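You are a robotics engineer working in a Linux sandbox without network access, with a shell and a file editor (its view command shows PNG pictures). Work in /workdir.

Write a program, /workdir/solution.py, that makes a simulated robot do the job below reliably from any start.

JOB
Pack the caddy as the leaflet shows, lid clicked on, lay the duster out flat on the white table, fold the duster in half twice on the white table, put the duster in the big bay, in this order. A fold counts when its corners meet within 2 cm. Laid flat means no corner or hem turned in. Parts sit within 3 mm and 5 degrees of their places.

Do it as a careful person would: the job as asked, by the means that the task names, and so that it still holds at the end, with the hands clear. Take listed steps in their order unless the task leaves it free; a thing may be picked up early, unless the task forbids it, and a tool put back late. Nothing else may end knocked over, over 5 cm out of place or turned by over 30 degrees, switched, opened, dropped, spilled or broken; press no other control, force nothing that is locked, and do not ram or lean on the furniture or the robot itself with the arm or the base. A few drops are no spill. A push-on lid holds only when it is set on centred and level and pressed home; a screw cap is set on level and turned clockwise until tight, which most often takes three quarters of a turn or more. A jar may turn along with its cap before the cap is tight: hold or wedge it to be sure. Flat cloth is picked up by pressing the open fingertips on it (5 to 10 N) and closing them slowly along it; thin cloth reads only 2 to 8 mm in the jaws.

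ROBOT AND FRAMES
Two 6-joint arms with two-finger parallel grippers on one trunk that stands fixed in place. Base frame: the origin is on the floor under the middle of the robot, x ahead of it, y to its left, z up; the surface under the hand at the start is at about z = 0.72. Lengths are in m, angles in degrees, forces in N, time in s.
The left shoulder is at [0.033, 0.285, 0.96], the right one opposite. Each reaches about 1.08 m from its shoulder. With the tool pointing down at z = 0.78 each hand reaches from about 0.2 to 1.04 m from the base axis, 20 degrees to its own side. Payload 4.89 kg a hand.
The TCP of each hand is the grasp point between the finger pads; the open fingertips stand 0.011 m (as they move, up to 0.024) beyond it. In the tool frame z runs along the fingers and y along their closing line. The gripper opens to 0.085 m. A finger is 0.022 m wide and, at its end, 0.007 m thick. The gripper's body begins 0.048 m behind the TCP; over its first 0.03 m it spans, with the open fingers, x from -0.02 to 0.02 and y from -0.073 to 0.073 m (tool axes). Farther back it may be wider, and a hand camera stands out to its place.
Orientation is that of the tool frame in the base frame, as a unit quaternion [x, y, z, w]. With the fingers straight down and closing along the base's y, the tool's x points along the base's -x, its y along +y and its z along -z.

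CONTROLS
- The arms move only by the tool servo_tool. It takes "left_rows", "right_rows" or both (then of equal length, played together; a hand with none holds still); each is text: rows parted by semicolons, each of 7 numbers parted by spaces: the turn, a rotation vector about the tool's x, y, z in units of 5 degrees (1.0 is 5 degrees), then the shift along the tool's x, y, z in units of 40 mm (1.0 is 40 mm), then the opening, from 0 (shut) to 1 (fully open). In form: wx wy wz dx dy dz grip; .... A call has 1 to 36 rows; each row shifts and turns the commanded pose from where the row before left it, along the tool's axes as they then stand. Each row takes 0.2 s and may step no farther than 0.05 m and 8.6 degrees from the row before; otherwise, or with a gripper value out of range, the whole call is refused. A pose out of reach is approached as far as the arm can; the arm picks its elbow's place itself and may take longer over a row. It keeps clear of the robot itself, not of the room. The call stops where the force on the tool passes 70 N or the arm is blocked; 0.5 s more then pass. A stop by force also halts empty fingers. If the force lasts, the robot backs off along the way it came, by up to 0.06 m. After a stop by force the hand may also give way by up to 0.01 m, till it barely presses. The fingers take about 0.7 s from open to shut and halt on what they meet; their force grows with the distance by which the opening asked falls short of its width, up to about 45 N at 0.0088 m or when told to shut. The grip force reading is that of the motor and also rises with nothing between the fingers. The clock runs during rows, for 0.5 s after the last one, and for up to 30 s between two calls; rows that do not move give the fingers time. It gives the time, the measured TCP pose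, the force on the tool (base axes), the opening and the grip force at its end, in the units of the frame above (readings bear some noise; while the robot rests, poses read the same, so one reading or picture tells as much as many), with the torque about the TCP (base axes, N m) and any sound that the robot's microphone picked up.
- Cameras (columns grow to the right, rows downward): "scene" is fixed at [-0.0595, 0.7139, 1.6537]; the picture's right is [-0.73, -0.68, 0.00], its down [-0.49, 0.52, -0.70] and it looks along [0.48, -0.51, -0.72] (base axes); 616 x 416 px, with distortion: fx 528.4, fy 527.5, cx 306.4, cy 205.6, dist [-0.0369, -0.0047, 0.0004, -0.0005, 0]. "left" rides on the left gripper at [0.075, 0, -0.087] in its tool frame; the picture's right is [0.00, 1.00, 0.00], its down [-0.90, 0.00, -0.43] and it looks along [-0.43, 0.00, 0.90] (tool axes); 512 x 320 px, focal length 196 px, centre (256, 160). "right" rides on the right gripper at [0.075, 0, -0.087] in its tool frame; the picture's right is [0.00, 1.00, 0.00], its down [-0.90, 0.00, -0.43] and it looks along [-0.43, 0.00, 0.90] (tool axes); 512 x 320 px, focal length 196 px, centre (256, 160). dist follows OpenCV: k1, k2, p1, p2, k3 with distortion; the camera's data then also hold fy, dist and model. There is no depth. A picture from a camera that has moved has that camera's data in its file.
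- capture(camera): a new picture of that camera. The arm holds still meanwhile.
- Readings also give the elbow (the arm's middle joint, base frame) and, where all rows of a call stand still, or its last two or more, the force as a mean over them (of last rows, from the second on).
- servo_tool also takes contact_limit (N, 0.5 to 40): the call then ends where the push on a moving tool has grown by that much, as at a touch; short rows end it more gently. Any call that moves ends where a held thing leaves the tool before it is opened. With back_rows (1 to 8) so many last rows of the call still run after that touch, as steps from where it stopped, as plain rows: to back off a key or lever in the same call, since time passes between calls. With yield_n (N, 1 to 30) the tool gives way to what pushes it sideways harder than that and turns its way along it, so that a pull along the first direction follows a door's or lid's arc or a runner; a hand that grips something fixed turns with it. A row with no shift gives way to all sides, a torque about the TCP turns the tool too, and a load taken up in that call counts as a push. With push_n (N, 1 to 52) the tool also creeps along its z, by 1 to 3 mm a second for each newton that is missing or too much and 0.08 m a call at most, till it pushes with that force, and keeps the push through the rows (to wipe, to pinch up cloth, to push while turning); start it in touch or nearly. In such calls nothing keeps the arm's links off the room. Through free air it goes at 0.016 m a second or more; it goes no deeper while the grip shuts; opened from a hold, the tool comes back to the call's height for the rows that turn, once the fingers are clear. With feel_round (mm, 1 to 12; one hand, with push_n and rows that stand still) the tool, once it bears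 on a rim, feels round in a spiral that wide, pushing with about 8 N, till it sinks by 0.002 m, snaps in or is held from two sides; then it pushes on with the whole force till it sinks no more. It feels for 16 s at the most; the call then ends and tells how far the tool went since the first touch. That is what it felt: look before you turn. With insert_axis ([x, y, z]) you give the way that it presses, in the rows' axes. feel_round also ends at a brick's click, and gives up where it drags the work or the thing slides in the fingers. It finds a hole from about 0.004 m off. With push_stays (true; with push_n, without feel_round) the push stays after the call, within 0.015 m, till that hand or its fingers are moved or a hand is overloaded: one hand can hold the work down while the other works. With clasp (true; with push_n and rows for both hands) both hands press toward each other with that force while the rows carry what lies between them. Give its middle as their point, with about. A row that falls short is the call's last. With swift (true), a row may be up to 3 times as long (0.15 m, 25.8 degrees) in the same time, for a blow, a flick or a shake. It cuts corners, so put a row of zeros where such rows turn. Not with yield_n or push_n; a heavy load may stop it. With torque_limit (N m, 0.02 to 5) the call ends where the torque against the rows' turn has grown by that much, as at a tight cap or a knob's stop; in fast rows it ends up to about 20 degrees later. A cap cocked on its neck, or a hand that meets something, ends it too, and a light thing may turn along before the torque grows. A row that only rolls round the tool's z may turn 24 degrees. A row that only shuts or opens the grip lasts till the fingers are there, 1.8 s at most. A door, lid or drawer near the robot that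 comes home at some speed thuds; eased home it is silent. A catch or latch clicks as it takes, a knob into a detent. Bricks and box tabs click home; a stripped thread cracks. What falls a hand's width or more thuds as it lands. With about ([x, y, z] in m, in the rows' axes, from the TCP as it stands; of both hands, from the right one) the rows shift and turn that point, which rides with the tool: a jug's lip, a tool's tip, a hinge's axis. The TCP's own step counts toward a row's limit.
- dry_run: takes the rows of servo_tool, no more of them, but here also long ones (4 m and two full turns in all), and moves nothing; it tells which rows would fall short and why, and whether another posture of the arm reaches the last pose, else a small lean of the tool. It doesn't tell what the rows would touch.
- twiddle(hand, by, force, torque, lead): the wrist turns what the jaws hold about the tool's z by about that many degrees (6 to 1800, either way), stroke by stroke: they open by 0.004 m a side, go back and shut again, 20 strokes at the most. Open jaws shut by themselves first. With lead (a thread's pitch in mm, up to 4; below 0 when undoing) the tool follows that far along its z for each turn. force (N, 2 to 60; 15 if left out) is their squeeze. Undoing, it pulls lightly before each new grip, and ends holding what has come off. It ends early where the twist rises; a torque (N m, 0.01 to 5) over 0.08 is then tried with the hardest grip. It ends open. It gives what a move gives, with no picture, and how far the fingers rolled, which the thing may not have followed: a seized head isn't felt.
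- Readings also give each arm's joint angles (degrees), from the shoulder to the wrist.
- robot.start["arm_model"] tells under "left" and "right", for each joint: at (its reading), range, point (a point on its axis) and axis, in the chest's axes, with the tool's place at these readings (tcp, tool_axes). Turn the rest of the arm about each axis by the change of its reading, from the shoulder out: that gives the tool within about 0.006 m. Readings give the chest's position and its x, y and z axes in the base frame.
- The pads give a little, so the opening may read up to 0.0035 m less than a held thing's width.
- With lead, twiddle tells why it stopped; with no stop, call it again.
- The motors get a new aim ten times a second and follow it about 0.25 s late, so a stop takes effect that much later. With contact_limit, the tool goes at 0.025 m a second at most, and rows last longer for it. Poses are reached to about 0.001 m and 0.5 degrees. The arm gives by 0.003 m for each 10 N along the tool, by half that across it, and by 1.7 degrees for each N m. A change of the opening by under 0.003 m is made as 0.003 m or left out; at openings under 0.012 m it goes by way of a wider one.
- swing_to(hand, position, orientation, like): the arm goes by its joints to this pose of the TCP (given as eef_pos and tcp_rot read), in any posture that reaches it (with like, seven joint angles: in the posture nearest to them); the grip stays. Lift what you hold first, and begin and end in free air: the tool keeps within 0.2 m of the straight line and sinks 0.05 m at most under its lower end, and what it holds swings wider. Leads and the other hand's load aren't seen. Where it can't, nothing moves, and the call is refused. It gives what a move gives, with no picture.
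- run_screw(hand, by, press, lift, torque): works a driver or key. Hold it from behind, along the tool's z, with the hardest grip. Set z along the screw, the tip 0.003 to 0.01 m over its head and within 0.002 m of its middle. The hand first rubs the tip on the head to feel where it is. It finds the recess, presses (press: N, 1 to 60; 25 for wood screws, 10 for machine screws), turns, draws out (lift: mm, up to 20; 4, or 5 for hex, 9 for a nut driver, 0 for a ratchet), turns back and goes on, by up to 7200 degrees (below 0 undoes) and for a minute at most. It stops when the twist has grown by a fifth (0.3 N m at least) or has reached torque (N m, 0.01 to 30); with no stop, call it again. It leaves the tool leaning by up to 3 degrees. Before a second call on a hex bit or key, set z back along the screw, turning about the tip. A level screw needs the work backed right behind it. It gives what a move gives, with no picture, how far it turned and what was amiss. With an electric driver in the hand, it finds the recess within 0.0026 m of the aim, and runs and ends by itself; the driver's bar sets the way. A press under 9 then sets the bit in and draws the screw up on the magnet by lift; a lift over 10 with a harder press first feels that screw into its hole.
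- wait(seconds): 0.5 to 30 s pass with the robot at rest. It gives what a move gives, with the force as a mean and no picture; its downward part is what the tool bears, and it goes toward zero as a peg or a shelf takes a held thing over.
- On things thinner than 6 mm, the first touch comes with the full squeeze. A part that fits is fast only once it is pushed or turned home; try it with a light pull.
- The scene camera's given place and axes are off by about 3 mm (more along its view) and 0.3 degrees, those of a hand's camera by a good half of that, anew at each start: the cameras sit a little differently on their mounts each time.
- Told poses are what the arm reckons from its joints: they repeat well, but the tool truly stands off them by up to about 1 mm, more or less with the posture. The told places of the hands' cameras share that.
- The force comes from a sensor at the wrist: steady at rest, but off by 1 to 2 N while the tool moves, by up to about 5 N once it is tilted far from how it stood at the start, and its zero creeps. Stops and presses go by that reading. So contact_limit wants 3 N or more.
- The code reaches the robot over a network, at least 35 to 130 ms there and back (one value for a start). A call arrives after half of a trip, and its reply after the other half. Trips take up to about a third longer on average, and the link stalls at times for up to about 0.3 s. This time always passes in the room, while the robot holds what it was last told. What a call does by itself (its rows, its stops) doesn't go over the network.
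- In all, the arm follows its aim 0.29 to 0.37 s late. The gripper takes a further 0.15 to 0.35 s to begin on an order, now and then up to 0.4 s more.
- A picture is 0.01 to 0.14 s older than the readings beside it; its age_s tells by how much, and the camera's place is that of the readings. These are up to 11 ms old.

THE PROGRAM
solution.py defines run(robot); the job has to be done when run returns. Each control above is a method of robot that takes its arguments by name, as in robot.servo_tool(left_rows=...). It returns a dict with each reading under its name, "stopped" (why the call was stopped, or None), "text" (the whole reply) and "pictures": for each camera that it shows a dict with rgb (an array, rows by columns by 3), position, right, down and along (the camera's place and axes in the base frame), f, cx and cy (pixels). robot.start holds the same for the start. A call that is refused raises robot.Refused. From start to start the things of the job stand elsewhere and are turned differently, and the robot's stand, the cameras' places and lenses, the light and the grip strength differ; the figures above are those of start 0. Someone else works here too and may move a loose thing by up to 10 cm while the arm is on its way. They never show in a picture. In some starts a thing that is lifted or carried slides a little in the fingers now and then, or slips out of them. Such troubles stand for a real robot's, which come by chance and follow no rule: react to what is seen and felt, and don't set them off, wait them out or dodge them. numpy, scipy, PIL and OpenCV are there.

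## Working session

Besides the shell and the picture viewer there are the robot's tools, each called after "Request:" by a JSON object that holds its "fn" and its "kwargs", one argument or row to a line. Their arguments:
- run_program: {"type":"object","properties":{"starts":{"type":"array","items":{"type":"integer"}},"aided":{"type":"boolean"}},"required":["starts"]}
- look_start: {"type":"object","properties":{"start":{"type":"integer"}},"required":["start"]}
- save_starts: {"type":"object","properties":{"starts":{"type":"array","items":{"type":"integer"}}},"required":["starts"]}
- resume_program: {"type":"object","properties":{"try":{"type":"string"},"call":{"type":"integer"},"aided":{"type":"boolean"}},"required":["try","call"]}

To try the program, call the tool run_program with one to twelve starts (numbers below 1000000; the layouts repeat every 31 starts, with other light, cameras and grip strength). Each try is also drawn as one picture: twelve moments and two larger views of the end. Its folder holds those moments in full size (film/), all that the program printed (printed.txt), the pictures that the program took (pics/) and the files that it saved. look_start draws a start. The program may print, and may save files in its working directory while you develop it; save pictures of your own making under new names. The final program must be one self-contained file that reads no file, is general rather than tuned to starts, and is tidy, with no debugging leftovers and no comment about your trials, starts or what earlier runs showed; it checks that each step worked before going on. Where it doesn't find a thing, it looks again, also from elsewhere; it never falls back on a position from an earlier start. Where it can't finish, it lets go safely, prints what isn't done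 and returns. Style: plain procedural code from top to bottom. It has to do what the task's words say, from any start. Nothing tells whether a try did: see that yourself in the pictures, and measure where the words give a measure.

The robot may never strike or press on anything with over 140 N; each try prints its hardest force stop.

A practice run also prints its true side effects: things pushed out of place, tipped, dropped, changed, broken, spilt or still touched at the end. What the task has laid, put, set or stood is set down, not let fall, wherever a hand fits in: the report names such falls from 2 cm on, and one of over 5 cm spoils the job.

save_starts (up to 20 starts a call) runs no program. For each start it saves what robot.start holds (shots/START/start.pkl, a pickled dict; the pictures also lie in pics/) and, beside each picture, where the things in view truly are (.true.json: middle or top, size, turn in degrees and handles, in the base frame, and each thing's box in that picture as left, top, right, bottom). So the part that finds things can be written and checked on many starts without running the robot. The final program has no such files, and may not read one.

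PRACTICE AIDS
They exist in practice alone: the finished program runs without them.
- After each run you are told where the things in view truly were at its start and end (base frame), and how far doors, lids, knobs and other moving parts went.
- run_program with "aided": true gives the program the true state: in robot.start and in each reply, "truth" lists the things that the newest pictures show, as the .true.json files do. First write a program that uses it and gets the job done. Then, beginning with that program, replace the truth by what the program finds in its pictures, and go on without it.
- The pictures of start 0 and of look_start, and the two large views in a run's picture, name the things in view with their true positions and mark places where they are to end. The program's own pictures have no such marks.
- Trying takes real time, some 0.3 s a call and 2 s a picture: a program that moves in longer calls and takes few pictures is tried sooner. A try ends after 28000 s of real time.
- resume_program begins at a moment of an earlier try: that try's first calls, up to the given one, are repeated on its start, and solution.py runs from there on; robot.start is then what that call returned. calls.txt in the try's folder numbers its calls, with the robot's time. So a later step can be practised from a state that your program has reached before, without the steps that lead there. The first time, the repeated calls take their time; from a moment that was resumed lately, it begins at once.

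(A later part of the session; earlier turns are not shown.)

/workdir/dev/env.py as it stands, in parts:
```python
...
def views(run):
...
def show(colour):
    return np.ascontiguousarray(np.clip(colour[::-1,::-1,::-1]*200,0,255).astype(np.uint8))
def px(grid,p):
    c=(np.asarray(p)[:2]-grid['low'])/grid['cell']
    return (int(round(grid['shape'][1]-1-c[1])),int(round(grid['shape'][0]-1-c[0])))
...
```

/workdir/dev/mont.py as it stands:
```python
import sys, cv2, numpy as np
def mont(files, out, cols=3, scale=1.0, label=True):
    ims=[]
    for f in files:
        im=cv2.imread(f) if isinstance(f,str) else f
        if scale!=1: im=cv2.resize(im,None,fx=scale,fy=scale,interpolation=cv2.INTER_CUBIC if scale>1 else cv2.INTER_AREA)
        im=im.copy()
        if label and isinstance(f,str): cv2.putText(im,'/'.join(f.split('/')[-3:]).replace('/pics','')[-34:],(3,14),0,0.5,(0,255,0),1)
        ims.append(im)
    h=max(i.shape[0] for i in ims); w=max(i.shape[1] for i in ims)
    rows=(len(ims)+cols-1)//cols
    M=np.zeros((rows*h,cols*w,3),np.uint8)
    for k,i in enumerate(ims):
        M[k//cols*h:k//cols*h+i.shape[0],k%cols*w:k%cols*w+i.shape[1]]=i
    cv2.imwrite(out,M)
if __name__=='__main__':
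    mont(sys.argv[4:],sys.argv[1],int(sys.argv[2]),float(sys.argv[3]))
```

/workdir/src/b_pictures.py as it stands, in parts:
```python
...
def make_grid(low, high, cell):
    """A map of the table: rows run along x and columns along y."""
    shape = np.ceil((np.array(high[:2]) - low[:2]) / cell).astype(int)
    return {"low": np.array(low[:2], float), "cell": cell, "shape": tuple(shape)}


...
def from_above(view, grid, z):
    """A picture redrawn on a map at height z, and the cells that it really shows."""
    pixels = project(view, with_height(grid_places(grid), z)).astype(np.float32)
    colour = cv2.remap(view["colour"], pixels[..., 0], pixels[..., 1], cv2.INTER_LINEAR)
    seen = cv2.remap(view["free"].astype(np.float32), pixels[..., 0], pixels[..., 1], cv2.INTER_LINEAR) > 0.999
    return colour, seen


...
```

Request:
{"fn": "run_program", "kwargs": {
  "starts": [403,410,412,413,414,415,416,417,419,422,427,433],
  "aided": true
}}

```text
start 403: the program ran to its end; ended at 940 s after 526 calls; force stops 3, the hardest at 70 N; side effects: none; picture: runs/078_start403/film.png
truly, at the start (base frame, m): little wax tin middle [0.292, 0.03, 0.736], turned 120.0 degrees; cork block middle [0.388, 0.03, 0.735], turned -6.0 degrees; dark filler stick middle [0.547, 0.043, 0.755], turned -90.0 degrees; wax brush middle [0.497, 0.043, 0.767], turned -90.0 degrees; red wax lid middle [0.557, -0.062, 0.725], turned 7.0 degrees; duster middle [0.465, -0.225, 0.744], its own corners [[0.506, -0.272, 0.721], [0.454, -0.365, 0.721], [0.537, -0.259, 0.735], [0.399, -0.083, 0.721]], 21% lying open; white table top [0.517, -0.06, 0.72], turned -90.0 degrees; big bay top [0.444, 0.21, 0.725], turned -90.0 degrees; caddy leaflet middle [0.718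, 0.281, 0.853], turned -91.0 degrees; brush holder middle [0.522, 0.043, 0.73], turned -90.0 degrees; polishing caddy middle [0.408, 0.21, 0.734], turned -90.0 degrees
truly, at the end (base frame, m): little wax tin middle [0.296, 0.279, 0.742], turned 122.0 degrees; cork block middle [0.296, 0.217, 0.741], turned -90.0 degrees; dark filler stick middle [0.295, 0.167, 0.756], turned 179.0 degrees; wax brush middle [0.296, 0.127, 0.768], turned -110.0 degrees; red wax lid middle [0.296, 0.279, 0.758], turned -15.0 degrees; duster middle [0.551, -0.128, 0.724], its own corners [[0.614, -0.05, 0.721], [0.621, -0.04, 0.728], [0.625, -0.034, 0.721], [0.607, -0.071, 0.723]], 27% lying open; white table top [0.517, -0.06, 0.72], turned -90.0 degrees; big bay top [0.447, 0.209, 0.725], turned -90.0 degrees; caddy leaflet middle [0.718, 0.281, 0.853], turned -91.0 degrees; polishing caddy middle [0.411, 0.21, 0.734], turned -90.0 degrees; upright divider middle [0.453, -0.875, 0.768], turned -90.0 degrees
The duster is not folded and put away: the corners did not meet in fold 2.

start 410: the program ran to its end; ended at 812 s after 429 calls; force stops 0; side effects: none; picture: runs/078_start410/film.png
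truly, at the start (base frame, m): little wax tin middle [0.734, 0.097, 0.736], turned 61.0 degrees; cork block middle [0.642, 0.094, 0.735], turned 65.0 degrees; dark filler stick middle [0.901, 0.135, 0.755], turned -94.0 degrees; wax brush middle [0.851, 0.138, 0.767], turned -94.0 degrees; red wax lid middle [0.865, 0.046, 0.725], turned -33.0 degrees; duster middle [0.757, -0.152, 0.744], its own corners [[0.805, -0.179, 0.721], [0.717, -0.244, 0.721], [0.774, -0.133, 0.776], [0.766, -0.041, 0.721]], 19% lying open; white table top [0.867, 0.04, 0.72], turned -90.0 degrees; big bay top [0.794, 0.31, 0.725], turned -90.0 degrees; polishing caddy middle [0.758, 0.31, 0.734], turned -90.0 degrees; brush holder middle [0.876, 0.137, 0.73], turned -94.0 degrees
truly, at the end (base frame, m): little wax tin middle [0.644, 0.378, 0.742], turned 41.0 degrees; cork block middle [0.644, 0.315, 0.741], turned 90.0 degrees; dark filler stick middle [0.644, 0.267, 0.756], turned -180.0 degrees; wax brush middle [0.644, 0.226, 0.768], turned -114.0 degrees; red wax lid middle [0.644, 0.378, 0.758], turned -53.0 degrees; duster middle [0.773, -0.016, 0.736], its own corners [[0.76, 0.075, 0.721], [0.794, 0.001, 0.721], [0.818, -0.119, 0.734], [0.796, 0.029, 0.721]], 22% lying open; white table top [0.867, 0.04, 0.72], turned -90.0 degrees; big bay top [0.794, 0.309, 0.725], turned -90.0 degrees; corner cap middle [0.638, -0.775, 0.739], turned -90.0 degrees
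The duster is not folded and put away: the duster would not lie flat.

start 412: the program ran to its end; ended at 835 s after 461 calls; force stops 0; side effects: none; picture: runs/078_start412/film.png
truly, at the start (base frame, m): little wax tin middle [0.486, 0.102, 0.736], turned -165.0 degrees; cork block middle [0.57, 0.108, 0.735], turned -82.0 degrees; dark filler stick middle [0.724, 0.11, 0.755], turned -72.0 degrees; wax brush middle [0.676, 0.094, 0.767], turned -72.0 degrees; red wax lid middle [0.455, -0.005, 0.725], turned 49.0 degrees; duster middle [0.515, -0.21, 0.745], its own corners [[0.58, -0.203, 0.721], [0.567, -0.315, 0.721], [0.559, -0.193, 0.783], [0.431, -0.117, 0.721]], 23% lying open; white table top [0.667, -0.01, 0.72], turned -90.0 degrees; big bay top [0.594, 0.26, 0.725], turned -90.0 degrees; polishing caddy middle [0.558, 0.26, 0.734], turned -90.0 degrees; caddy leaflet middle [0.873, 0.328, 0.853], turned -89.0 degrees; brush holder middle [0.7, 0.102, 0.73], turned -72.0 degrees
truly, at the end (base frame, m): little wax tin middle [0.444, 0.331, 0.742], turned 164.0 degrees; cork block middle [0.444, 0.267, 0.741], turned -90.0 degrees; dark filler stick middle [0.444, 0.218, 0.756], turned 180.0 degrees; wax brush middle [0.444, 0.177, 0.768], turned -92.0 degrees; red wax lid middle [0.444, 0.331, 0.758], turned 28.0 degrees; duster middle [0.578, -0.14, 0.722], its own corners [[0.426, -0.304, 0.734], [0.681, -0.302, 0.722], [0.692, 0.013, 0.743], [0.425, 0.02, 0.721]], 84% lying open; white table top [0.667, -0.01, 0.72], turned -90.0 degrees; big bay top [0.595, 0.26, 0.725], turned -90.0 degrees; polishing caddy middle [0.559, 0.26, 0.734], turned -90.0 degrees; corner cap middle [0.438, -0.825, 0.739], turned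 -90.0 degrees; upright divider middle [0.603, -0.825, 0.768], turned -90.0 degrees
The duster is not folded and put away: the duster would not lie flat.

start 413: the program ran to its end; ended at 846 s after 471 calls; force stops 0; side effects: none; picture: runs/078_start413/film.png
truly, at the start (base frame, m): little wax tin middle [0.538, 0.064, 0.736], turned -59.0 degrees; cork block middle [0.798, -0.035, 0.735], turned 148.0 degrees; dark filler stick middle [0.744, 0.09, 0.755], turned -89.0 degrees; wax brush middle [0.694, 0.089, 0.767], turned -89.0 degrees; red wax lid middle [0.415, 0.019, 0.725], turned -107.0 degrees; duster middle [0.569, -0.205, 0.748], its own corners [[0.621, -0.214, 0.724], [0.573, -0.305, 0.721], [0.566, -0.164, 0.794], [0.607, -0.137, 0.721]], 18% lying open; white table top [0.667, -0.01, 0.72], turned -90.0 degrees; big bay top [0.594, 0.26, 0.725], turned -90.0 degrees; polishing caddy middle [0.558, 0.26, 0.734], turned -90.0 degrees; caddy leaflet middle [0.875, 0.353, 0.853], turned -90.0 degrees; brush holder middle [0.719, 0.09, 0.73], turned -89.0 degrees
truly, at the end (base frame, m): little wax tin middle [0.445, 0.328, 0.742], turned -79.0 degrees; cork block middle [0.445, 0.264, 0.741], turned 90.0 degrees; dark filler stick middle [0.444, 0.216, 0.756], turned 179.0 degrees; wax brush middle [0.444, 0.175, 0.768], turned -109.0 degrees; red wax lid middle [0.445, 0.328, 0.758], turned -128.0 degrees; duster middle [0.579, -0.278, 0.733], its own corners [[0.571, -0.147, 0.722], [0.606, -0.448, 0.73], [0.568, -0.396, 0.729], [0.624, -0.127, 0.732]], 32% lying open; white table top [0.667, -0.01, 0.72], turned -90.0 degrees; big bay top [0.595, 0.258, 0.725], turned -90.0 degrees; polishing caddy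 middle [0.559, 0.258, 0.734], turned -90.0 degrees; corner cap middle [0.438, -0.825, 0.739], turned -90.0 degrees; upright divider middle [0.603, -0.825, 0.768], turned -90.0 degrees
The duster is not folded and put away: the duster would not lie flat.

start 414: the program ran to its end; ended at 861 s after 468 calls; force stops 0; side effects: none; picture: runs/078_start414/film.png
truly, at the start (base frame, m): little wax tin middle [0.617, 0.007, 0.736], turned 13.0 degrees; cork block middle [0.817, 0.01, 0.735], turned 74.0 degrees; dark filler stick middle [0.729, 0.114, 0.755], turned -82.0 degrees; wax brush middle [0.68, 0.106, 0.767], turned -82.0 degrees; red wax lid middle [0.447, 0.075, 0.725], turned 95.0 degrees; duster middle [0.593, -0.191, 0.746], its own corners [[0.633, -0.205, 0.721], [0.607, -0.292, 0.721], [0.599, -0.163, 0.771], [0.558, -0.098, 0.721]], 19% lying open; white table top [0.667, -0.01, 0.72], turned -90.0 degrees; big bay top [0.594, 0.26, 0.725], turned -90.0 degrees; polishing caddy middle [0.558, 0.26, 0.734], turned -90.0 degrees; brush holder middle [0.704, 0.11, 0.73], turned -82.0 degrees; caddy leaflet middle [0.869, 0.326, 0.853], turned -90.0 degrees
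truly, at the end (base frame, m): little wax tin middle [0.443, 0.327, 0.742], turned -8.0 degrees; cork block middle [0.443, 0.264, 0.741], turned 90.0 degrees; dark filler stick middle [0.443, 0.215, 0.756], turned 180.0 degrees; wax brush middle [0.442, 0.174, 0.768], turned -102.0 degrees; red wax lid middle [0.443, 0.327, 0.758], turned 76.0 degrees; duster middle [0.61, -0.096, 0.723], its own corners [[0.755, -0.261, 0.734], [0.645, -0.005, 0.722], [0.455, -0.024, 0.721], [0.444, -0.211, 0.73]], 74% lying open; white table top [0.667, -0.01, 0.72], turned -90.0 degrees; big bay top [0.593, 0.258, 0.725], turned -90.0 degrees; polishing caddy middle [0.557, 0.258, 0.734], turned -90.0 degrees; corner cap middle [0.438, -0.825, 0.739], turned -90.0 degrees; upright divider middle [0.603, -0.825, 0.768], turned -90.0 degrees; corner cap middle [0.438, -0.867, 0.739], turned -90.0 degrees
The duster is not folded and put away: the duster would not lie flat.

start 415: the program ran to its end; ended at 850 s after 419 calls; force stops 0; side effects: none; picture: runs/078_start415/film.png
truly, at the start (base frame, m): little wax tin middle [0.555, 0.245, 0.736], turned 140.0 degrees; cork block middle [0.581, 0.162, 0.735], turned 16.0 degrees; dark filler stick middle [0.845, 0.235, 0.755], turned -101.0 degrees; wax brush middle [0.796, 0.245, 0.767], turned -101.0 degrees; red wax lid middle [0.64, 0.249, 0.725], turned -9.0 degrees; duster middle [0.75, -0.007, 0.749], its own corners [[0.792, -0.021, 0.721], [0.723, -0.11, 0.721], [0.792, 0.005, 0.771], [0.712, 0.106, 0.721]], 16% lying open; white table top [0.767, 0.14, 0.72], turned -90.0 degrees; big bay top [0.694, 0.41, 0.725], turned -90.0 degrees; polishing caddy middle [0.658, 0.41, 0.734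], turned -90.0 degrees; brush holder middle [0.821, 0.24, 0.73], turned -101.0 degrees
truly, at the end (base frame, m): little wax tin middle [0.546, 0.481, 0.742], turned 120.0 degrees; cork block middle [0.545, 0.418, 0.741], turned -90.0 degrees; dark filler stick middle [0.545, 0.368, 0.756], turned 179.0 degrees; wax brush middle [0.545, 0.328, 0.768], turned -121.0 degrees; red wax lid middle [0.546, 0.481, 0.758], turned -49.0 degrees; duster middle [0.57, 0.001, 0.729], its own corners [[0.688, 0.035, 0.721], [0.526, 0.199, 0.732], [0.648, -0.024, 0.721], [0.504, -0.201, 0.721]], 37% lying open; white table top [0.767, 0.14, 0.72], turned -90.0 degrees; big bay top [0.696, 0.411, 0.725], turned -90.0 degrees; corner cap middle [0.538, -0.675, 0.739], turned -90.0 degrees; corner cap middle [0.538, -0.717, 0.739], turned -90.0 degrees; corner cap middle [0.538, -0.759, 0.739], turned -90.0 degrees; polishing caddy middle [0.66, 0.411, 0.734], turned -90.0 degrees; upright divider middle [0.703, -0.675, 0.768], turned -90.0 degrees; corner cap middle [0.538, -0.801, 0.739], turned -90.0 degrees; short divider middle [0.648, -0.775, 0.768], turned 0.0 degrees; upright divider middle [0.703, -0.725, 0.768], turned -90.0 degrees
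The duster is not folded and put away: the duster would not lie flat.

start 416: the program ran to its end; ended at 824 s after 436 calls; force stops 0; side effects: none; picture: runs/078_start416/film.png
truly, at the start (base frame, m): little wax tin middle [0.407, -0.057, 0.736], turned 60.0 degrees; cork block middle [0.551, 0.048, 0.735], turned 82.0 degrees; dark filler stick middle [0.673, 0.045, 0.755], turned -82.0 degrees; wax brush middle [0.623, 0.037, 0.767], turned -82.0 degrees; red wax lid middle [0.59, -0.051, 0.725], turned 153.0 degrees; duster middle [0.461, -0.231, 0.744], its own corners [[0.506, -0.261, 0.721], [0.442, -0.334, 0.721], [0.481, -0.208, 0.774], [0.446, -0.104, 0.721]], 24% lying open; white table top [0.617, -0.06, 0.72], turned -90.0 degrees; big bay top [0.544, 0.21, 0.725], turned -90.0 degrees; polishing caddy middle [0.508, 0.21, 0.734], turned -90.0 degrees; brush holder middle [0.648, 0.041, 0.73], turned -82.0 degrees; caddy leaflet middle [0.804, 0.307, 0.853], turned -91.0 degrees
truly, at the end (base frame, m): little wax tin middle [0.396, 0.282, 0.742], turned 23.0 degrees; cork block middle [0.394, 0.219, 0.741], turned 90.0 degrees; dark filler stick middle [0.394, 0.17, 0.756], turned 179.0 degrees; wax brush middle [0.394, 0.129, 0.768], turned -102.0 degrees; red wax lid middle [0.396, 0.282, 0.758], turned 132.0 degrees; duster middle [0.43, -0.204, 0.723], its own corners [[0.374, -0.379, 0.721], [0.356, -0.371, 0.721], [0.348, -0.037, 0.722], [0.353, -0.045, 0.721]], 49% lying open; white table top [0.617, -0.06, 0.72], turned -90.0 degrees; big bay top [0.545, 0.211, 0.725], turned -90.0 degrees; polishing caddy middle [0.509, 0.211, 0.734], turned -90.0 degrees; upright divider middle [0.553, -0.875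, 0.768], turned -90.0 degrees
The duster is not folded and put away: the corners did not meet in fold 1.

start 417: the program ran to its end; ended at 839 s after 451 calls; force stops 0; side effects: none; picture: runs/078_start417/film.png
truly, at the start (base frame, m): little wax tin middle [0.694, -0.043, 0.736], turned -42.0 degrees; cork block middle [0.544, -0.032, 0.735], turned 42.0 degrees; dark filler stick middle [0.7, 0.061, 0.755], turned -82.0 degrees; wax brush middle [0.65, 0.054, 0.767], turned -82.0 degrees; red wax lid middle [0.842, -0.044, 0.725], turned -130.0 degrees; duster middle [0.57, -0.211, 0.742], its own corners [[0.603, -0.23, 0.725], [0.583, -0.303, 0.721], [0.613, -0.204, 0.735], [0.578, -0.151, 0.723]], 15% lying open; white table top [0.717, -0.06, 0.72], turned -90.0 degrees; big bay top [0.644, 0.21, 0.725], turned -90.0 degrees; polishing caddy middle [0.608, 0.21, 0.734], turned -90.0 degrees; brush holder middle [0.675, 0.058, 0.73], turned -82.0 degrees; caddy leaflet middle [0.913, 0.255, 0.853], turned -92.0 degrees
truly, at the end (base frame, m): little wax tin middle [0.495, 0.28, 0.742], turned -62.0 degrees; cork block middle [0.494, 0.218, 0.741], turned 91.0 degrees; dark filler stick middle [0.494, 0.169, 0.756], turned 179.0 degrees; wax brush middle [0.494, 0.128, 0.768], turned -103.0 degrees; red wax lid middle [0.495, 0.28, 0.758], turned -153.0 degrees; duster middle [0.637, -0.187, 0.722], its own corners [[0.459, -0.032, 0.721], [0.492, -0.36, 0.721], [0.816, -0.339, 0.727], [0.789, -0.025, 0.721]], 94% lying open; white table top [0.717, -0.06, 0.72], turned -90.0 degrees; big bay top [0.645, 0.21, 0.725], turned -90.0 degrees
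The duster is not folded and put away: the duster would not lie flat.

start 419: the program ran to its end; ended at 807 s after 420 calls; force stops 0; side effects: none; picture: runs/078_start419/film.png
truly, at the start (base frame, m): little wax tin middle [0.578, 0.037, 0.736], turned -177.0 degrees; cork block middle [0.708, 0.02, 0.735], turned -122.0 degrees; dark filler stick middle [0.86, 0.042, 0.755], turned -70.0 degrees; wax brush middle [0.813, 0.025, 0.767], turned -70.0 degrees; red wax lid middle [0.661, 0.105, 0.725], turned -94.0 degrees; duster middle [0.719, -0.206, 0.743], its own corners [[0.763, -0.252, 0.721], [0.694, -0.304, 0.721], [0.762, -0.173, 0.776], [0.746, -0.117, 0.721]], 18% lying open; white table top [0.817, -0.01, 0.72], turned -90.0 degrees; big bay top [0.744, 0.26, 0.725], turned -90.0 degrees; polishing caddy middle [0.708, 0.26, 0.734], turned -90.0 degrees; brush holder middle [0.837, 0.033, 0.73], turned -70.0 degrees
truly, at the end (base frame, m): little wax tin middle [0.596, 0.331, 0.742], turned 167.0 degrees; cork block middle [0.595, 0.266, 0.741], turned -91.0 degrees; dark filler stick middle [0.593, 0.219, 0.756], turned 180.0 degrees; wax brush middle [0.593, 0.177, 0.768], turned -91.0 degrees; red wax lid middle [0.596, 0.331, 0.758], turned -146.0 degrees; duster middle [0.686, -0.201, 0.725], its own corners [[0.766, -0.125, 0.736], [0.757, -0.124, 0.721], [0.76, -0.125, 0.723], [0.77, -0.127, 0.733]], 25% lying open; white table top [0.817, -0.01, 0.72], turned -90.0 degrees; big bay top [0.745, 0.259, 0.725], turned -91.0 degrees; corner cap middle [0.588, -0.825, 0.739], turned -90.0 degrees
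The duster is not folded and put away: the corners did not meet in fold 2.

start 422: the program ran to its end; ended at 819 s after 411 calls; force stops 0; side effects: none; picture: runs/078_start422/film.png
truly, at the start (base frame, m): little wax tin middle [0.623, 0.124, 0.736], turned 171.0 degrees; cork block middle [0.896, 0.04, 0.735], turned -17.0 degrees; dark filler stick middle [0.906, 0.144, 0.755], turned -92.0 degrees; wax brush middle [0.856, 0.146, 0.767], turned -92.0 degrees; red wax lid middle [0.731, 0.062, 0.725], turned -29.0 degrees; duster middle [0.85, -0.116, 0.74], its own corners [[0.896, -0.117, 0.726], [0.871, -0.215, 0.721], [0.824, -0.099, 0.746], [0.765, -0.018, 0.721]], 23% lying open; white table top [0.867, 0.04, 0.72], turned -90.0 degrees; big bay top [0.794, 0.31, 0.725], turned -90.0 degrees; polishing caddy middle [0.758, 0.31, 0.734], turned -90.0 degrees; caddy leaflet middle [1.033, 0.398, 0.853], turned -91.0 degrees; brush holder middle [0.881, 0.145, 0.73], turned -92.0 degrees
truly, at the end (base frame, m): little wax tin middle [0.647, 0.379, 0.742], turned 151.0 degrees; cork block middle [0.646, 0.316, 0.741], turned -89.0 degrees; dark filler stick middle [0.646, 0.268, 0.756], turned 179.0 degrees; wax brush middle [0.646, 0.226, 0.768], turned -113.0 degrees; red wax lid middle [0.647, 0.379, 0.758], turned -49.0 degrees; duster middle [0.711, -0.085, 0.724], its own corners [[0.784, -0.009, 0.721], [0.796, -0.011, 0.734], [0.805, -0.015, 0.721], [0.779, -0.011, 0.722]], 27% lying open; white table top [0.867, 0.04, 0.72], turned -90.0 degrees; big bay top [0.797, 0.309, 0.725], turned -90.0 degrees; corner cap middle [0.638, -0.775, 0.739], turned -90.0 degrees
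The duster is not folded and put away: the corners did not meet in fold 2.

start 427: the program ran to its end; ended at 818 s after 446 calls; force stops 0; side effects: none; picture: runs/078_start427/film.png
truly, at the start (base frame, m): little wax tin middle [0.568, 0.054, 0.736], turned -95.0 degrees; cork block middle [0.707, 0.044, 0.735], turned -112.0 degrees; dark filler stick middle [0.839, -0.007, 0.755], turned -61.0 degrees; wax brush middle [0.795, -0.031, 0.767], turned -61.0 degrees; red wax lid middle [0.578, -0.019, 0.725], turned 2.0 degrees; duster middle [0.71, -0.283, 0.748], its own corners [[0.767, -0.275, 0.724], [0.752, -0.372, 0.721], [0.733, -0.253, 0.776], [0.647, -0.234, 0.725]], 17% lying open; white table top [0.817, -0.06, 0.72], turned -90.0 degrees; big bay top [0.744, 0.21, 0.725], turned -90.0 degrees; polishing caddy middle [0.708, 0.21, 0.734], turned -90.0 degrees; caddy leaflet middle [1.014, 0.282, 0.853], turned -91.0 degrees
truly, at the end (base frame, m): little wax tin middle [0.596, 0.278, 0.742], turned -125.0 degrees; cork block middle [0.596, 0.215, 0.741], turned -90.0 degrees; dark filler stick middle [0.596, 0.166, 0.756], turned 179.0 degrees; wax brush middle [0.596, 0.125, 0.768], turned -81.0 degrees; red wax lid middle [0.596, 0.278, 0.758], turned -24.0 degrees; duster middle [0.701, -0.249, 0.723], its own corners [[0.772, -0.17, 0.722], [0.786, -0.171, 0.721], [0.783, -0.168, 0.727], [0.772, -0.174, 0.721]], 27% lying open; white table top [0.817, -0.06, 0.72], turned -90.0 degrees; big bay top [0.746, 0.209, 0.725], turned -90.0 degrees
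The duster is not folded and put away: the corners did not meet in fold 2.

start 433: the program ran to its end; ended at 834 s after 444 calls; force stops 0; side effects: none; picture: runs/078_start433/film.png
truly, at the start (base frame, m): little wax tin middle [0.621, 0.079, 0.736], turned 86.0 degrees; cork block middle [0.915, -0.041, 0.735], turned -39.0 degrees; dark filler stick middle [0.872, 0.111, 0.755], turned -89.0 degrees; wax brush middle [0.822, 0.109, 0.767], turned -89.0 degrees; red wax lid middle [0.701, 0.083, 0.725], turned -85.0 degrees; duster middle [0.786, -0.153, 0.748], its own corners [[0.822, -0.169, 0.721], [0.791, -0.243, 0.722], [0.84, -0.147, 0.787], [0.809, -0.06, 0.721]], 17% lying open; white table top [0.817, -0.01, 0.72], turned -90.0 degrees; big bay top [0.744, 0.26, 0.725], turned -90.0 degrees; polishing caddy middle [0.708, 0.26, 0.734], turned -90.0 degrees; brush holder middle [0.847, 0.11, 0.73], turned -89.0 degrees; caddy leaflet middle [1.013, 0.319, 0.853], turned -89.0 degrees
truly, at the end (base frame, m): little wax tin middle [0.595, 0.329, 0.742], turned 65.0 degrees; cork block middle [0.594, 0.266, 0.741], turned -90.0 degrees; dark filler stick middle [0.594, 0.216, 0.756], turned 180.0 degrees; wax brush middle [0.594, 0.175, 0.768], turned -109.0 degrees; red wax lid middle [0.595, 0.329, 0.758], turned -105.0 degrees; duster middle [0.663, -0.107, 0.725], its own corners [[0.737, -0.03, 0.724], [0.755, -0.037, 0.723], [0.747, -0.037, 0.733], [0.736, -0.031, 0.721]], 25% lying open; white table top [0.817, -0.01, 0.72], turned -90.0 degrees; big bay top [0.745, 0.259, 0.725], turned -90.0 degrees; corner cap middle [0.588, -0.825, 0.739], turned -90.0 degrees
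The duster is not folded and put away: the corners did not meet in fold 2.
```

```bash
cd /workdir; for d in runs/078_*; do echo "== $d"; awk '/^#/{if($2+0>0)t=$2} /^(MEET|CHECK|SCOOP|TROUBLE|BAY|OVER|CORNER)/{printf "%d %s\n", t, substr($0,1,170)} /^ROUGH/{if($2>100)print "   " $0}' $d/log.txt | sed 's/0\.0\([0-9][0-9]\)[0-9]*/.\1/g; s/, / /g' | cut -c1-150; done
```

```text
== runs/078_start403
717 MEET flat [325 327 328 333 461 467] z[4 3 8 10] 0.99 0.73
775 CHECK 1 [.02 .02 .07 .07] [.01 .07 .05 .04] [.01 .01 .01 .01]
775 MEET fold1 [6 28 313 317 331 335] z[2 5 1 1] 0.51 0.734
933 CHECK 2 [.01 .07 .15 .21] [.00 .01 .16 .04] [.02 .04 .00 .02]
933 MEET fold2 [10 14 19 22 34 41] z[1 8 1 3] 0.27 0.744
933 TROUBLE the corners did not meet in fold 2
933 MEET trouble [10 14 19 22 34 41] z[1 8 1 3] 0.27 0.744
== runs/078_start410
585 MEET flat [327 331 335 335 468 471] z[6 10 10 1] 1.0 0.731
648 CHECK 1 [.01 .01 -.00 .05] [.03 .03 .01 .01] [.01 .01 .01 .00]
648 MEET fold1 [6 10 324 326 334 336] z[6 1 1 1] 0.52 0.734
684 OVER 0.3231 .79 -3.8902
706 OVER 0.3231 .05 -1.1595
728 OVER 0.3231 .01 -0.2991
742 SCOOP 2 .03
766 CHECK 2 [.01 .06 .11 .11] [.01 .03 .02 .03] [.01 .01 .01 .00]
766 MEET fold2 [2 12 26 27 28 29] z[1 1 18 6] 0.28 0.738
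766 TROUBLE the corners did not meet in fold 2
766 MEET trouble [2 12 26 27 28 29] z[1 1 18 6] 0.28 0.738
803 TROUBLE the arm did not get where it was sent (stopped in row 10 (right hand): the held thing left the tool; the commanded pose is now the measure
806 TROUBLE the duster would not lie flat
806 MEET trouble [28 58 81 123 150 203] z[1 1 14 1] 0.22 0.779
== runs/078_start412
320 MEET flat [326 329 329 335 465 467] z[9 3 1 14] 0.98 0.734
454 CHECK 1 [-.00 -.00 -.01 .07] [.10 .01 .02 .05] [.03 .06 .00 .02]
454 MEET fold1 [7 24 329 336 336 343] z[1 4 1 1] 0.5 0.737
490 OVER 0.3308 .73 -4.2091
513 OVER 0.3308 .05 -0.7133
533 OVER 0.3308 .02 -0.3629
547 SCOOP 2 .02
568 CHECK 2 [-.09 .05 .13 .22] [.04 .03 .16 .02] [.03 .06 .01 .00]
568 MEET fold2 [6 10 14 30 32 40] z[5 2 2 1] 0.25 0.756
   ROUGH 1031
568 TROUBLE the corners did not meet in fold 2
568 MEET trouble [6 10 14 30 32 40] z[5 2 2 1] 0.25 0.756
828 TROUBLE the duster would not lie flat
828 MEET trouble [255 268 316 324 411 414] z[14 2 23 1] 0.84 0.743
== runs/078_start413
579 MEET flat [332 332 334 336 470 473] z[11 3 1 1] 1.0 0.732
621 TROUBLE the arm did not get where it was sent (stopped in row 18 (left hand): the held thing left the tool; the commanded pose is now the measured
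621 MEET trouble [2 9 322 323 324 326] z[1 -119 -114 2] 0.35 0.753
789 TROUBLE the pinch did not take
841 TROUBLE the duster would not lie flat
841 MEET trouble [58 64 249 275 303 322] z[2 10 9 12] 0.32 0.758
== runs/078_start414
513 TROUBLE the arm did not get where it was sent (stopped in row 18 (right hand): the held thing left the tool; the commanded pose is now the measure
735 TROUBLE the arm did not get where it was sent (stopped in row 9 (right hand): the held thing left the tool; the commanded pose is now the measured
854 TROUBLE the duster would not lie flat
854 MEET trouble [188 191 279 288 315 383] z[14 2 1 10] 0.74 0.741
== runs/078_start415
429 MEET flat [324 331 335 336 465 473] z[5 1 1 1] 0.99 0.732
492 CHECK 1 [.02 .04 .02 .04] [.06 .01 .00 .00] [.02 .00 .01 .01]
492 MEET fold1 [2 3 334 334 335 335] z[1 5 6 2] 0.52 0.731
529 OVER 0.3299 .72 -1.9075
551 OVER 0.3299 .03 0.9528
566 SCOOP 2 .02
591 CHECK 2 [.01 .07 .08 .09] [.01 .02 .03 .02] [.01 .01 .01 .00]
591 MEET fold2 [2 9 11 12 20 20] z[1 3 1 2] 0.25 0.74
591 CORNER 136.8852 [-.69 .52] [0.7077 .87] [0.6968 .89 0.7218]
628 CORNER -4.8248 [-.04 .00] [0.44 .51] [0.4455 .44 0.7198]
644 SCOOP 4 .02
644 TROUBLE the duster's edge was not caught
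644 MEET trouble [4 5 16 19 21 24] z[11 27 28 15] 0.26 0.748
842 TROUBLE the duster would not lie flat
842 MEET trouble [71 228 231 254 299 401] z[1 12 1 1] 0.37 0.754
== runs/078_start416
752 MEET flat [324 326 333 333 463 468] z[9 1 1 13] 0.98 0.734
817 CHECK 1 [-.03 -.03 -.01 .14] [.08 .09 .03 .00] [.02 .01 .09 .00]
817 MEET fold1 [9 20 326 334 335 343] z[1 1 2 1] 0.49 0.747
817 TROUBLE the corners did not meet in fold 1
817 MEET trouble [9 20 326 334 335 343] z[1 1 2 1] 0.49 0.747
== runs/078_start417
408 MEET flat [327 330 333 333 466 470] z[1 9 12 1] 0.98 0.732
474 CHECK 1 [.02 .04 .02 .07] [.05 .07 .01 .01] [.02 .01 .02 .00]
474 MEET fold1 [1 11 327 328 338 339] z[2 1 1 1] 0.5 0.731
509 OVER 0.3316 .64 -3.4006
535 OVER 0.3316 .03 -0.143
549 SCOOP 2 .02
570 CHECK 2 [.07 .09 .10 .13] [.01 .02 .03 .01] [.01 .01 .01 .00]
570 MEET fold2 [1 3 15 15 15 16] z[1 1 12 11] 0.27 0.737
570 TROUBLE the corners did not meet in fold 2
570 MEET trouble [1 3 15 15 15 16] z[1 1 12 11] 0.27 0.737
831 TROUBLE the duster would not lie flat
831 MEET trouble [315 325 330 330 448 471] z[1 1 7 1] 0.94 0.734
== runs/078_start419
612 MEET flat [322 327 333 333 460 470] z[10 12 7 1] 0.98 0.732
684 CHECK 1 [.03 .04 .06 .09] [.05 .06 .01 .01] [.01 .00 .02 .01]
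684 MEET fold1 [7 10 327 331 334 338] z[1 1 10 3] 0.5 0.73
719 OVER 0.3345 .63 -2.759
740 OVER 0.3345 .04 -0.3665
761 OVER 0.3345 .01 -0.3213
775 SCOOP 2 .02
800 CHECK 2 [.07 .07 .12 .13] [.01 .01 .12 .03] [.00 .01 .08 .01]
800 MEET fold2 [4 5 14 14 18 18] z[16 1 3 13] 0.25 0.753
   ROUGH 769
800 TROUBLE the corners did not meet in fold 2
800 MEET trouble [4 5 14 14 18 18] z[16 1 3 13] 0.25 0.753
== runs/078_start422
623 MEET flat [318 326 327 332 451 470] z[1 18 1 2] 0.99 0.738
696 CHECK 1 [.01 .02 .05 .06] [.06 .01 .02 .05] [.00 .01 .00 .01]
696 MEET fold1 [3 11 325 326 336 337] z[3 1 1 4] 0.53 0.731
730 OVER 0.3303 .69 -2.6739
753 OVER 0.3303 .04 -0.6978
774 OVER 0.3303 .02 -0.4095
788 SCOOP 2 .02
812 CHECK 2 [.04 .06 .08 .16] [.01 .08 .06 .01] [.01 .02 .01 .00]
812 MEET fold2 [5 16 18 21 22 26] z[1 14 1 2] 0.27 0.739
812 TROUBLE the corners did not meet in fold 2
812 MEET trouble [5 16 18 21 22 26] z[1 14 1 2] 0.27 0.739
== runs/078_start427
629 MEET flat [328 329 330 335 463 472] z[1 1 1 13] 0.99 0.733
695 CHECK 1 [.03 .04 .04 .09] [.05 .04 .00 .00] [.01 .00 .01 .00]
695 MEET fold1 [4 5 331 334 336 339] z[2 2 1 1] 0.51 0.729
731 OVER 0.3311 .61 2.7684
752 OVER 0.3311 .04 -0.5816
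775 OVER 0.3311 .02 -0.3293
789 SCOOP 2 .02
811 CHECK 2 [.05 .06 .10 .13] [.01 .01 .04 .04] [.00 .01 .00 .01]
811 MEET fold2 [4 7 12 14 14 14] z[2 1 7 1] 0.27 0.738
811 TROUBLE the corners did not meet in fold 2
811 MEET trouble [4 7 12 14 14 14] z[2 1 7 1] 0.27 0.738
== runs/078_start433
649 MEET flat [329 330 331 333 463 472] z[6 6 4 13] 0.99 0.733
721 CHECK 1 [.00 .02 -.01 .07] [.05 .05 .00 .01] [.01 .01 .02 .01]
721 MEET fold1 [6 9 333 334 335 336] z[7 10 1 1] 0.51 0.73
757 OVER 0.3314 .68 -3.663
788 OVER 0.3314 .03 -0.2355
802 SCOOP 2 .02
827 CHECK 2 [-.08 .01 .12 .18] [.02 .02 .01 .08] [.00 .02 .05 .02]
827 MEET fold2 [3 13 15 17 19 20] z[4 3 13 1] 0.25 0.76
   ROUGH 682
827 TROUBLE the corners did not meet in fold 2
827 MEET trouble [3 13 15 17 19 20] z[4 3 13 1] 0.25 0.76
```

```bash
cd /workdir; for s in 410 412 415 417 419 422 427 433; do echo "== $s"; grep -E "^(SAY|FAR|NEAR)" runs/078_start$s/log.txt | sed 's/, / /g' | cut -c1-170; done; cat dev/vq.py
```

```text
== 410
NEAR [0.5431 -0.0293] [[0.54 -0.029 0.707] [0.545 -0.029 0.717]]
NEAR [0.5371 -0.0283]
SAY pull   (764 -11 6) (766 -12 1) (459 -19 12) (452 -21 38) top 0.76 spread 316 745.3
FAR [0.7839 -0.0158] [[0.766 -0.012 0.721] [0.764 -0.011 0.726]]
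FAR [0.7661 -0.0119] [-0.0836 0.0152] 20 -0.5982
SAY land   (764 -11 6) (766 -12 1) (749 -17 20) (767 -20 42) top 0.762 spread 42 753.1
SAY left   (765 -10 1) (766 -12 1) (788 -17 18) (791 -16 6) top 0.738 spread 29 757.3
== 412
NEAR [0.3381 -0.0706] [[0.336 -0.095 0.722] [0.343 -0.072 0.714]]
NEAR [0.3433 -0.0716]
SAY pull   (340 -73 14) (342 -98 28) (662 -66 2) (673 -69 1) top 0.748 spread 333 547.5
FAR [0.6754 -0.0727] [[0.673 -0.069 0.721] [0.662 -0.066 0.722]]
FAR [0.6725 -0.0687] [-0.0 0.0] 35 -0.7259
SAY land   (666 -69 27) (675 -94 32) (663 -66 2) (673 -69 1) top 0.756 spread 43 555.7
SAY left   (678 -68 5) (691 -95 2) (664 -66 2) (673 -69 1) top 0.756 spread 40 559.7
== 415
NEAR [0.4454 0.0739] [[0.442 0.073 0.725] [0.443 0.077 0.725]]
NEAR [0.4495 0.0749]
SAY pull   (690 90 1) (360 85 18) (359 88 25) (689 88 2) top 0.746 spread 332 569.2
FAR [0.6925 0.0928] [[0.69 0.09 0.721] [0.689 0.088 0.722]]
FAR [0.6912 0.0881] [-0.0839 0.0134] 25 1.9056
SAY land   (688 90 1) (663 72 37) (704 83 22) (688 88 2) top 0.757 spread 47 577.9
SAY left   (689 91 1) (700 88 3) (709 88 1) (689 89 2) top 0.74 spread 20 582.4
SAY edge   (450 40 0) (444 47 1) (437 51 -4) (451 41 2) top 0.74 spread 18 608.4
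SAY ready  (450 40 0) (444 47 1) (437 51 -4) (451 41 2) top 0.74 spread 18 637.4
SAY under  (452 40 11) (448 50 24) (444 53 25) (453 42 12) top 0.745 spread 21 640.2
== 417
NEAR [0.3961 -0.1057] [[0.393 -0.11 0.713] [0.403 -0.109 0.718]]
NEAR [0.3904 -0.1096]
SAY pull   (726 -105 2) (726 -106 1) (393 -112 17) (398 -113 13) top 0.74 spread 333 549.5
FAR [0.7277 -0.1065] [[0.726 -0.106 0.721] [0.726 -0.106 0.722]]
FAR [0.7257 -0.1056] [-0.0 0.0] 35 -0.2859
SAY land   (727 -106 2) (727 -106 1) (716 -111 35) (725 -111 23) top 0.755 spread 36 557.7
SAY left   (727 -105 1) (727 -106 1) (737 -107 12) (738 -110 11) top 0.737 spread 16 561.8
== 419
NEAR [0.5 -0.136] [[0.499 -0.14 0.706] [0.5 -0.141 0.715]]
NEAR [0.488 -0.139]
SAY pull   (425 -131 20) (757 -125 1) (761 -127 9) (429 -132 20) top 0.747 spread 336 778.6
FAR [0.7641 -0.1262] [[0.758 -0.125 0.721] [0.761 -0.128 0.73]]
FAR [0.7612 -0.1241] [-0.0639 0.0116] 30 -0.6426
SAY land   (746 -130 34) (757 -125 1) (759 -126 8) (761 -128 24) top 0.754 spread 35 786.8
SAY left   (766 -125 16) (757 -124 1) (760 -125 3) (770 -127 13) top 0.753 spread 18 791.0
== 422
NEAR [0.5476 -0.015] [[0.543 -0.019 0.713] [0.545 -0.016 0.709]]
NEAR [0.5403 -0.016]
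SAY pull   (784 -9 3) (449 -7 17) (454 -6 26) (773 -11 5) top 0.751 spread 335 791.2
FAR [0.7919 -0.002] [[0.784 -0.009 0.723] [0.774 -0.011 0.725]]
FAR [0.7831 -0.0091] [-0.0836 0.0154] 15 -0.819
SAY land   (784 -9 1) (752 -23 37) (791 -16 29) (779 -11 2) top 0.757 spread 50 799.2
SAY left   (784 -9 1) (796 -11 14) (805 -15 1) (779 -11 2) top 0.739 spread 26 803.4
== 427
NEAR [0.4938 -0.1839] [[0.492 -0.184 0.712] [0.495 -0.184 0.722]]
NEAR [0.4881 -0.1839]
SAY pull   (772 -170 2) (445 -180 25) (441 -181 23) (772 -174 1) top 0.751 spread 332 791.2
FAR [0.7819 -0.1777] [[0.772 -0.174 0.721] [0.772 -0.17 0.722]]
FAR [0.7711 -0.1699] [-0.0443 0.0081] 30 -0.6586
SAY land   (773 -170 2) (779 -176 25) (763 -177 35) (772 -174 1) top 0.761 spread 35 799.1
SAY left   (772 -170 2) (786 -171 1) (783 -168 7) (772 -174 1) top 0.738 spread 14 803.0
== 433
NEAR [0.5006 -0.0511] [[0.494 -0.051 0.721] [0.498 -0.055 0.709]]
NEAR [0.4901 -0.0491]
SAY pull   (737 -30 7) (406 -39 25) (405 -42 18) (736 -31 1) top 0.75 spread 332 805.6
FAR [0.744 -0.0374] [[0.737 -0.031 0.721] [0.737 -0.031 0.728]]
FAR [0.7371 -0.0324] [-0.0836 0.0151] 30 -0.471
SAY land   (738 -30 4) (746 -41 26) (729 -39 31) (737 -31 1) top 0.759 spread 32 813.9
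SAY left   (737 -30 4) (755 -37 3) (747 -37 13) (736 -31 1) top 0.76 spread 20 818.2
from env import *
# vq.py: rectified views picked by (start, who substring, nth)
def rect(v,half=0.24,cell=0.001):
    k=np.array(v['truth']['duster']['own_corners']); d=v['truth']['duster']; m=np.array((d['centre'])[:2])
    g=make_grid(m-half,m+half,cell); c,s=from_above(v,g,0.722); im=show(c)
    for q in k: cv2.circle(im,px(g,q),3,(255,0,0),1)
    return im
if __name__=='__main__':
    ims=[]
    for a in sys.argv[2:]:
        s,who,*ns=a.split(':'); V=views('/workdir/runs/%s_start%s'%(sys.argv[1],s))
        sel=[(i,v) for i,v in enumerate(V) if all(w in v['who'] for w in who.split('+'))]
        for n in (ns[0].split(',') if ns else range(len(sel))):
            if int(n)<len(sel):
                i,v=sel[int(n)]; im=rect(v); cv2.putText(im,'%s v%d %s'%(s,i,v['who'][3] if len(v['who'])>3 else ''),(3,18),0,0.55,(0,0,255),2); ims.append(im)
    mont(ims,'/workdir/view/a.png',4,0.8)
```

```bash
cd /workdir/dev; cat > t2.py <<'EOF'
from env import *
ims=[]
for s in (419,433,417,427):
    V=views('/workdir/runs/078_start%d'%s)
    I=[i for i,v in enumerate(V) if 'fold_over' in v['who']]
    for i in I[-3:]: ims.append(cv2.resize(V[i]['rgb'][...,::-1],(480,300)))
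    v=V[I[-1]+1]; m=np.array(v['truth']['duster']['centre'][:2]); g=make_grid(m-0.12,m+0.12,0.0008); im=show(from_above(v,g,0.724)[0])
    for q in v['truth']['duster']['own_corners']: cv2.circle(im,px(g,q),3,(255,0,0),1)
    ims.append(cv2.copyMakeBorder(im[:300,:300],0,0,0,180,0))
mont(ims,'/workdir/view/a.png',4,0.85)
EOF
python3 t2.py; grep -h "^EDGE" ../runs/078_start{410,412,415,417,419,422,427,433}/log.txt
```

```text
EDGE -0.0039
EDGE -0.0046
EDGE -0.0034
EDGE -0.0039
EDGE -0.005
EDGE -0.0037
EDGE -0.0039
EDGE -0.0039
```

View /workdir/view/a.png

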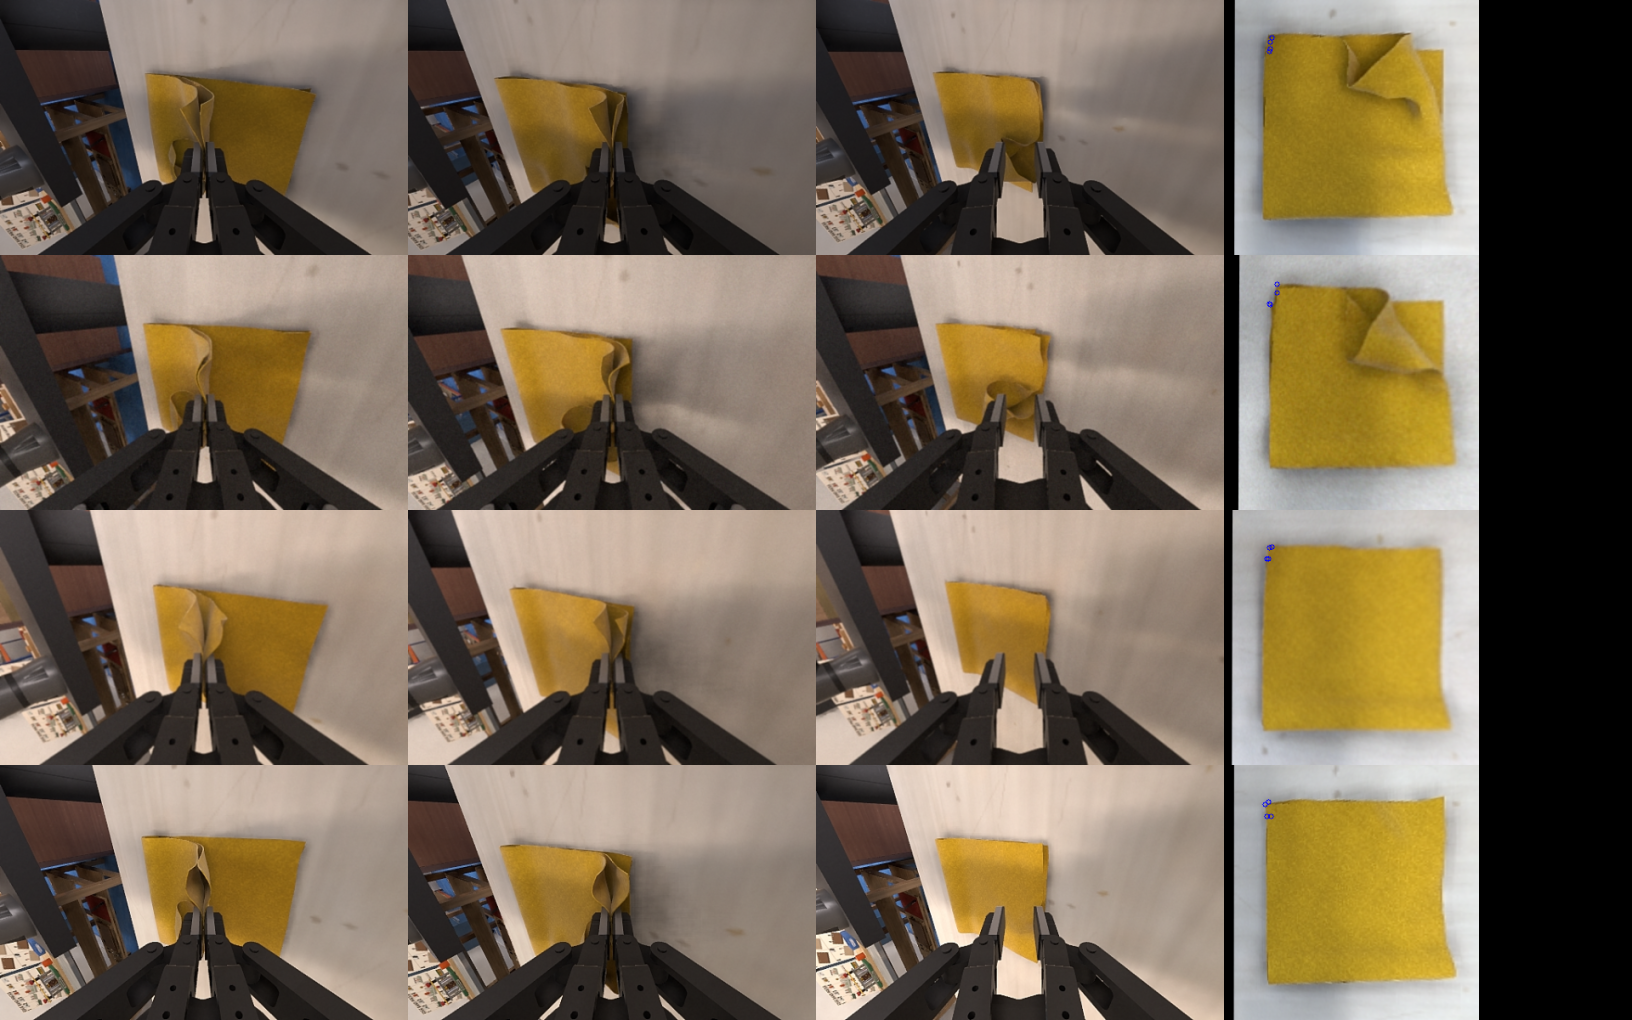

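```bash
cd /workdir; for d in runs/078_*; do echo -n "${d: -3}: "; awk '/^#/{if($2+0>0)t=$2} /^VARIANT/{printf " | %d a%.2f v%s%s%s", t,$5,$2,$3,$4} /^LAY/{ n=gsub(/,/,","); printf " L%s", ($0 ~ /way \[0.0, -1/ ? "d" : ($0 ~ /way \[1/ ? "c" : "h")); split($0,a,/[][,]/); if ($0 !~ /way \[0.0, -1/) printf "%.2f", a[3]} /^IRON/{printf " i"} /^UNCURL/{printf " u"} /^SQUARE/{printf " S"} /^SHEET /{last=$2} /^TROUBLE/{printf " T"} /^MEET flat/{printf " FLAT%d", t} END{print ""}' $d/log.txt; done
```

```text
403:  | 198 a0.19 v110 Lc0.26 | 277 a0.52 v100 Lh0.34 | 347 a0.49 v100 Lh0.27 | 416 a0.63 v001 Lh0.29 | 491 a0.82 v001 Lh0.25 | 563 a0.93 v010 i i i Lh0.29 | 681 a0.98 v010 u FLAT717 Lh5.00 Lh5.00 Lh5.00 T
410:  | 179 a0.18 v110 Ld | 227 a0.33 v110 Lc0.26 | 301 a0.35 v100 Lc0.24 | 384 a0.70 v001 Lc0.28 | 458 a0.94 v010 u Lc0.31 | 574 a0.98 v100 FLAT585 Lc0.00 T | 779 a0.25 v001 Ld T T
412:  | 157 a0.22 v000 Lc0.13 | 240 a0.74 v001 Lc0.32 | 310 a0.97 v101 FLAT320 Lc0.00 Lc0.00 T | 581 a0.24 v011 Ld | 621 a0.36 v000 Lh0.28 | 697 a0.47 v010 Lh0.27 | 768 a0.81 v100 Lc0.32 T
413:  | 172 a0.17 v100 Ld | 221 a0.34 v101 Lc0.19 | 292 a0.50 v010 Lc0.30 | 361 a0.86 v011 i Lc0.32 | 440 a0.89 v101 i Lc0.32 | 520 a0.99 v100 u S FLAT579 Lc0.00 T | 645 a0.17 v000 Ld | 691 a0.32 v100 Lh0.27 | 769 a0.35 v101 Lc0.22 T | 799 a0.35 v010 Ld T
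414:  | 188 a0.18 v011 Ld | 233 a0.32 v110 Lc0.29 | 300 a0.56 v001 Lc0.28 | 373 a0.55 v011 Lc0.28 | 442 a0.29 v101 Ld | 495 a0.33 v011 Ld T | 528 a0.27 v111 Ld | 573 a0.32 v010 Lc0.23 | 643 a0.44 v111 Lh0.32 | 714 a0.47 v000 Ld T | 741 a0.48 v100 Ld | 785 a0.39 v011 Lc0.16 T
415:  | 203 a0.15 v000 Lc0.21 | 287 a0.47 v100 Lc0.27 | 365 a0.97 v111 u S FLAT429 Lc0.00 T | 672 a0.16 v000 Ld | 722 a0.22 v111 Ld | 769 a0.32 v000 Lh0.26 T
416:  | 187 a0.22 v111 Lh0.16 | 277 a0.31 v001 Lh0.20 | 358 a0.70 v010 Lc0.26 | 434 a0.53 v110 Lc0.28 | 506 a0.74 v110 Lc0.27 | 580 a0.95 v101 i i i u Lc0.31 | 716 a0.98 v100 S FLAT752 Lc0.00 T
417:  | 200 a0.14 v110 Ld | 246 a0.37 v000 Lc0.21 | 326 a0.50 v100 Lc0.30 | 397 a1.00 v011 FLAT408 Lc0.00 T | 583 a0.25 v000 Ld | 624 a0.36 v011 Lh0.26 | 692 a0.42 v000 Lh0.26 | 758 a0.49 v011 Lc0.28 T
419:  | 186 a0.17 v100 Lh0.20 | 263 a0.38 v011 Lh0.24 | 340 a0.60 v000 Lc0.23 | 418 a0.69 v001 Lc0.30 | 493 a0.90 v101 i u u u S FLAT612 Lc0.00 T
422:  | 217 a0.23 v000 Ld | 260 a0.28 v101 Lc0.25 | 339 a0.58 v101 Lc0.26 | 423 a0.82 v101 Lc0.32 | 501 a0.87 v111 i Lc0.32 | 588 a0.99 v001 u FLAT623 Lc0.00 T
427:  | 188 a0.16 v001 Ld | 238 a0.40 v001 Lc0.17 | 310 a0.73 v011 Lc0.32 | 375 a0.89 v100 i Lc0.32 | 454 a0.90 v101 i i i Lc0.32 | 577 a0.89 v011 i S FLAT629 Lc0.00 T
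433:  | 270 a0.17 v111 Ld | 319 a0.40 v010 Lc0.24 | 391 a0.44 v001 Lc0.28 | 467 a0.85 v111 i Lc0.32 | 556 a0.98 v011 Lc0.31 | 639 a0.98 v011 FLAT649 Lc0.00 T
```

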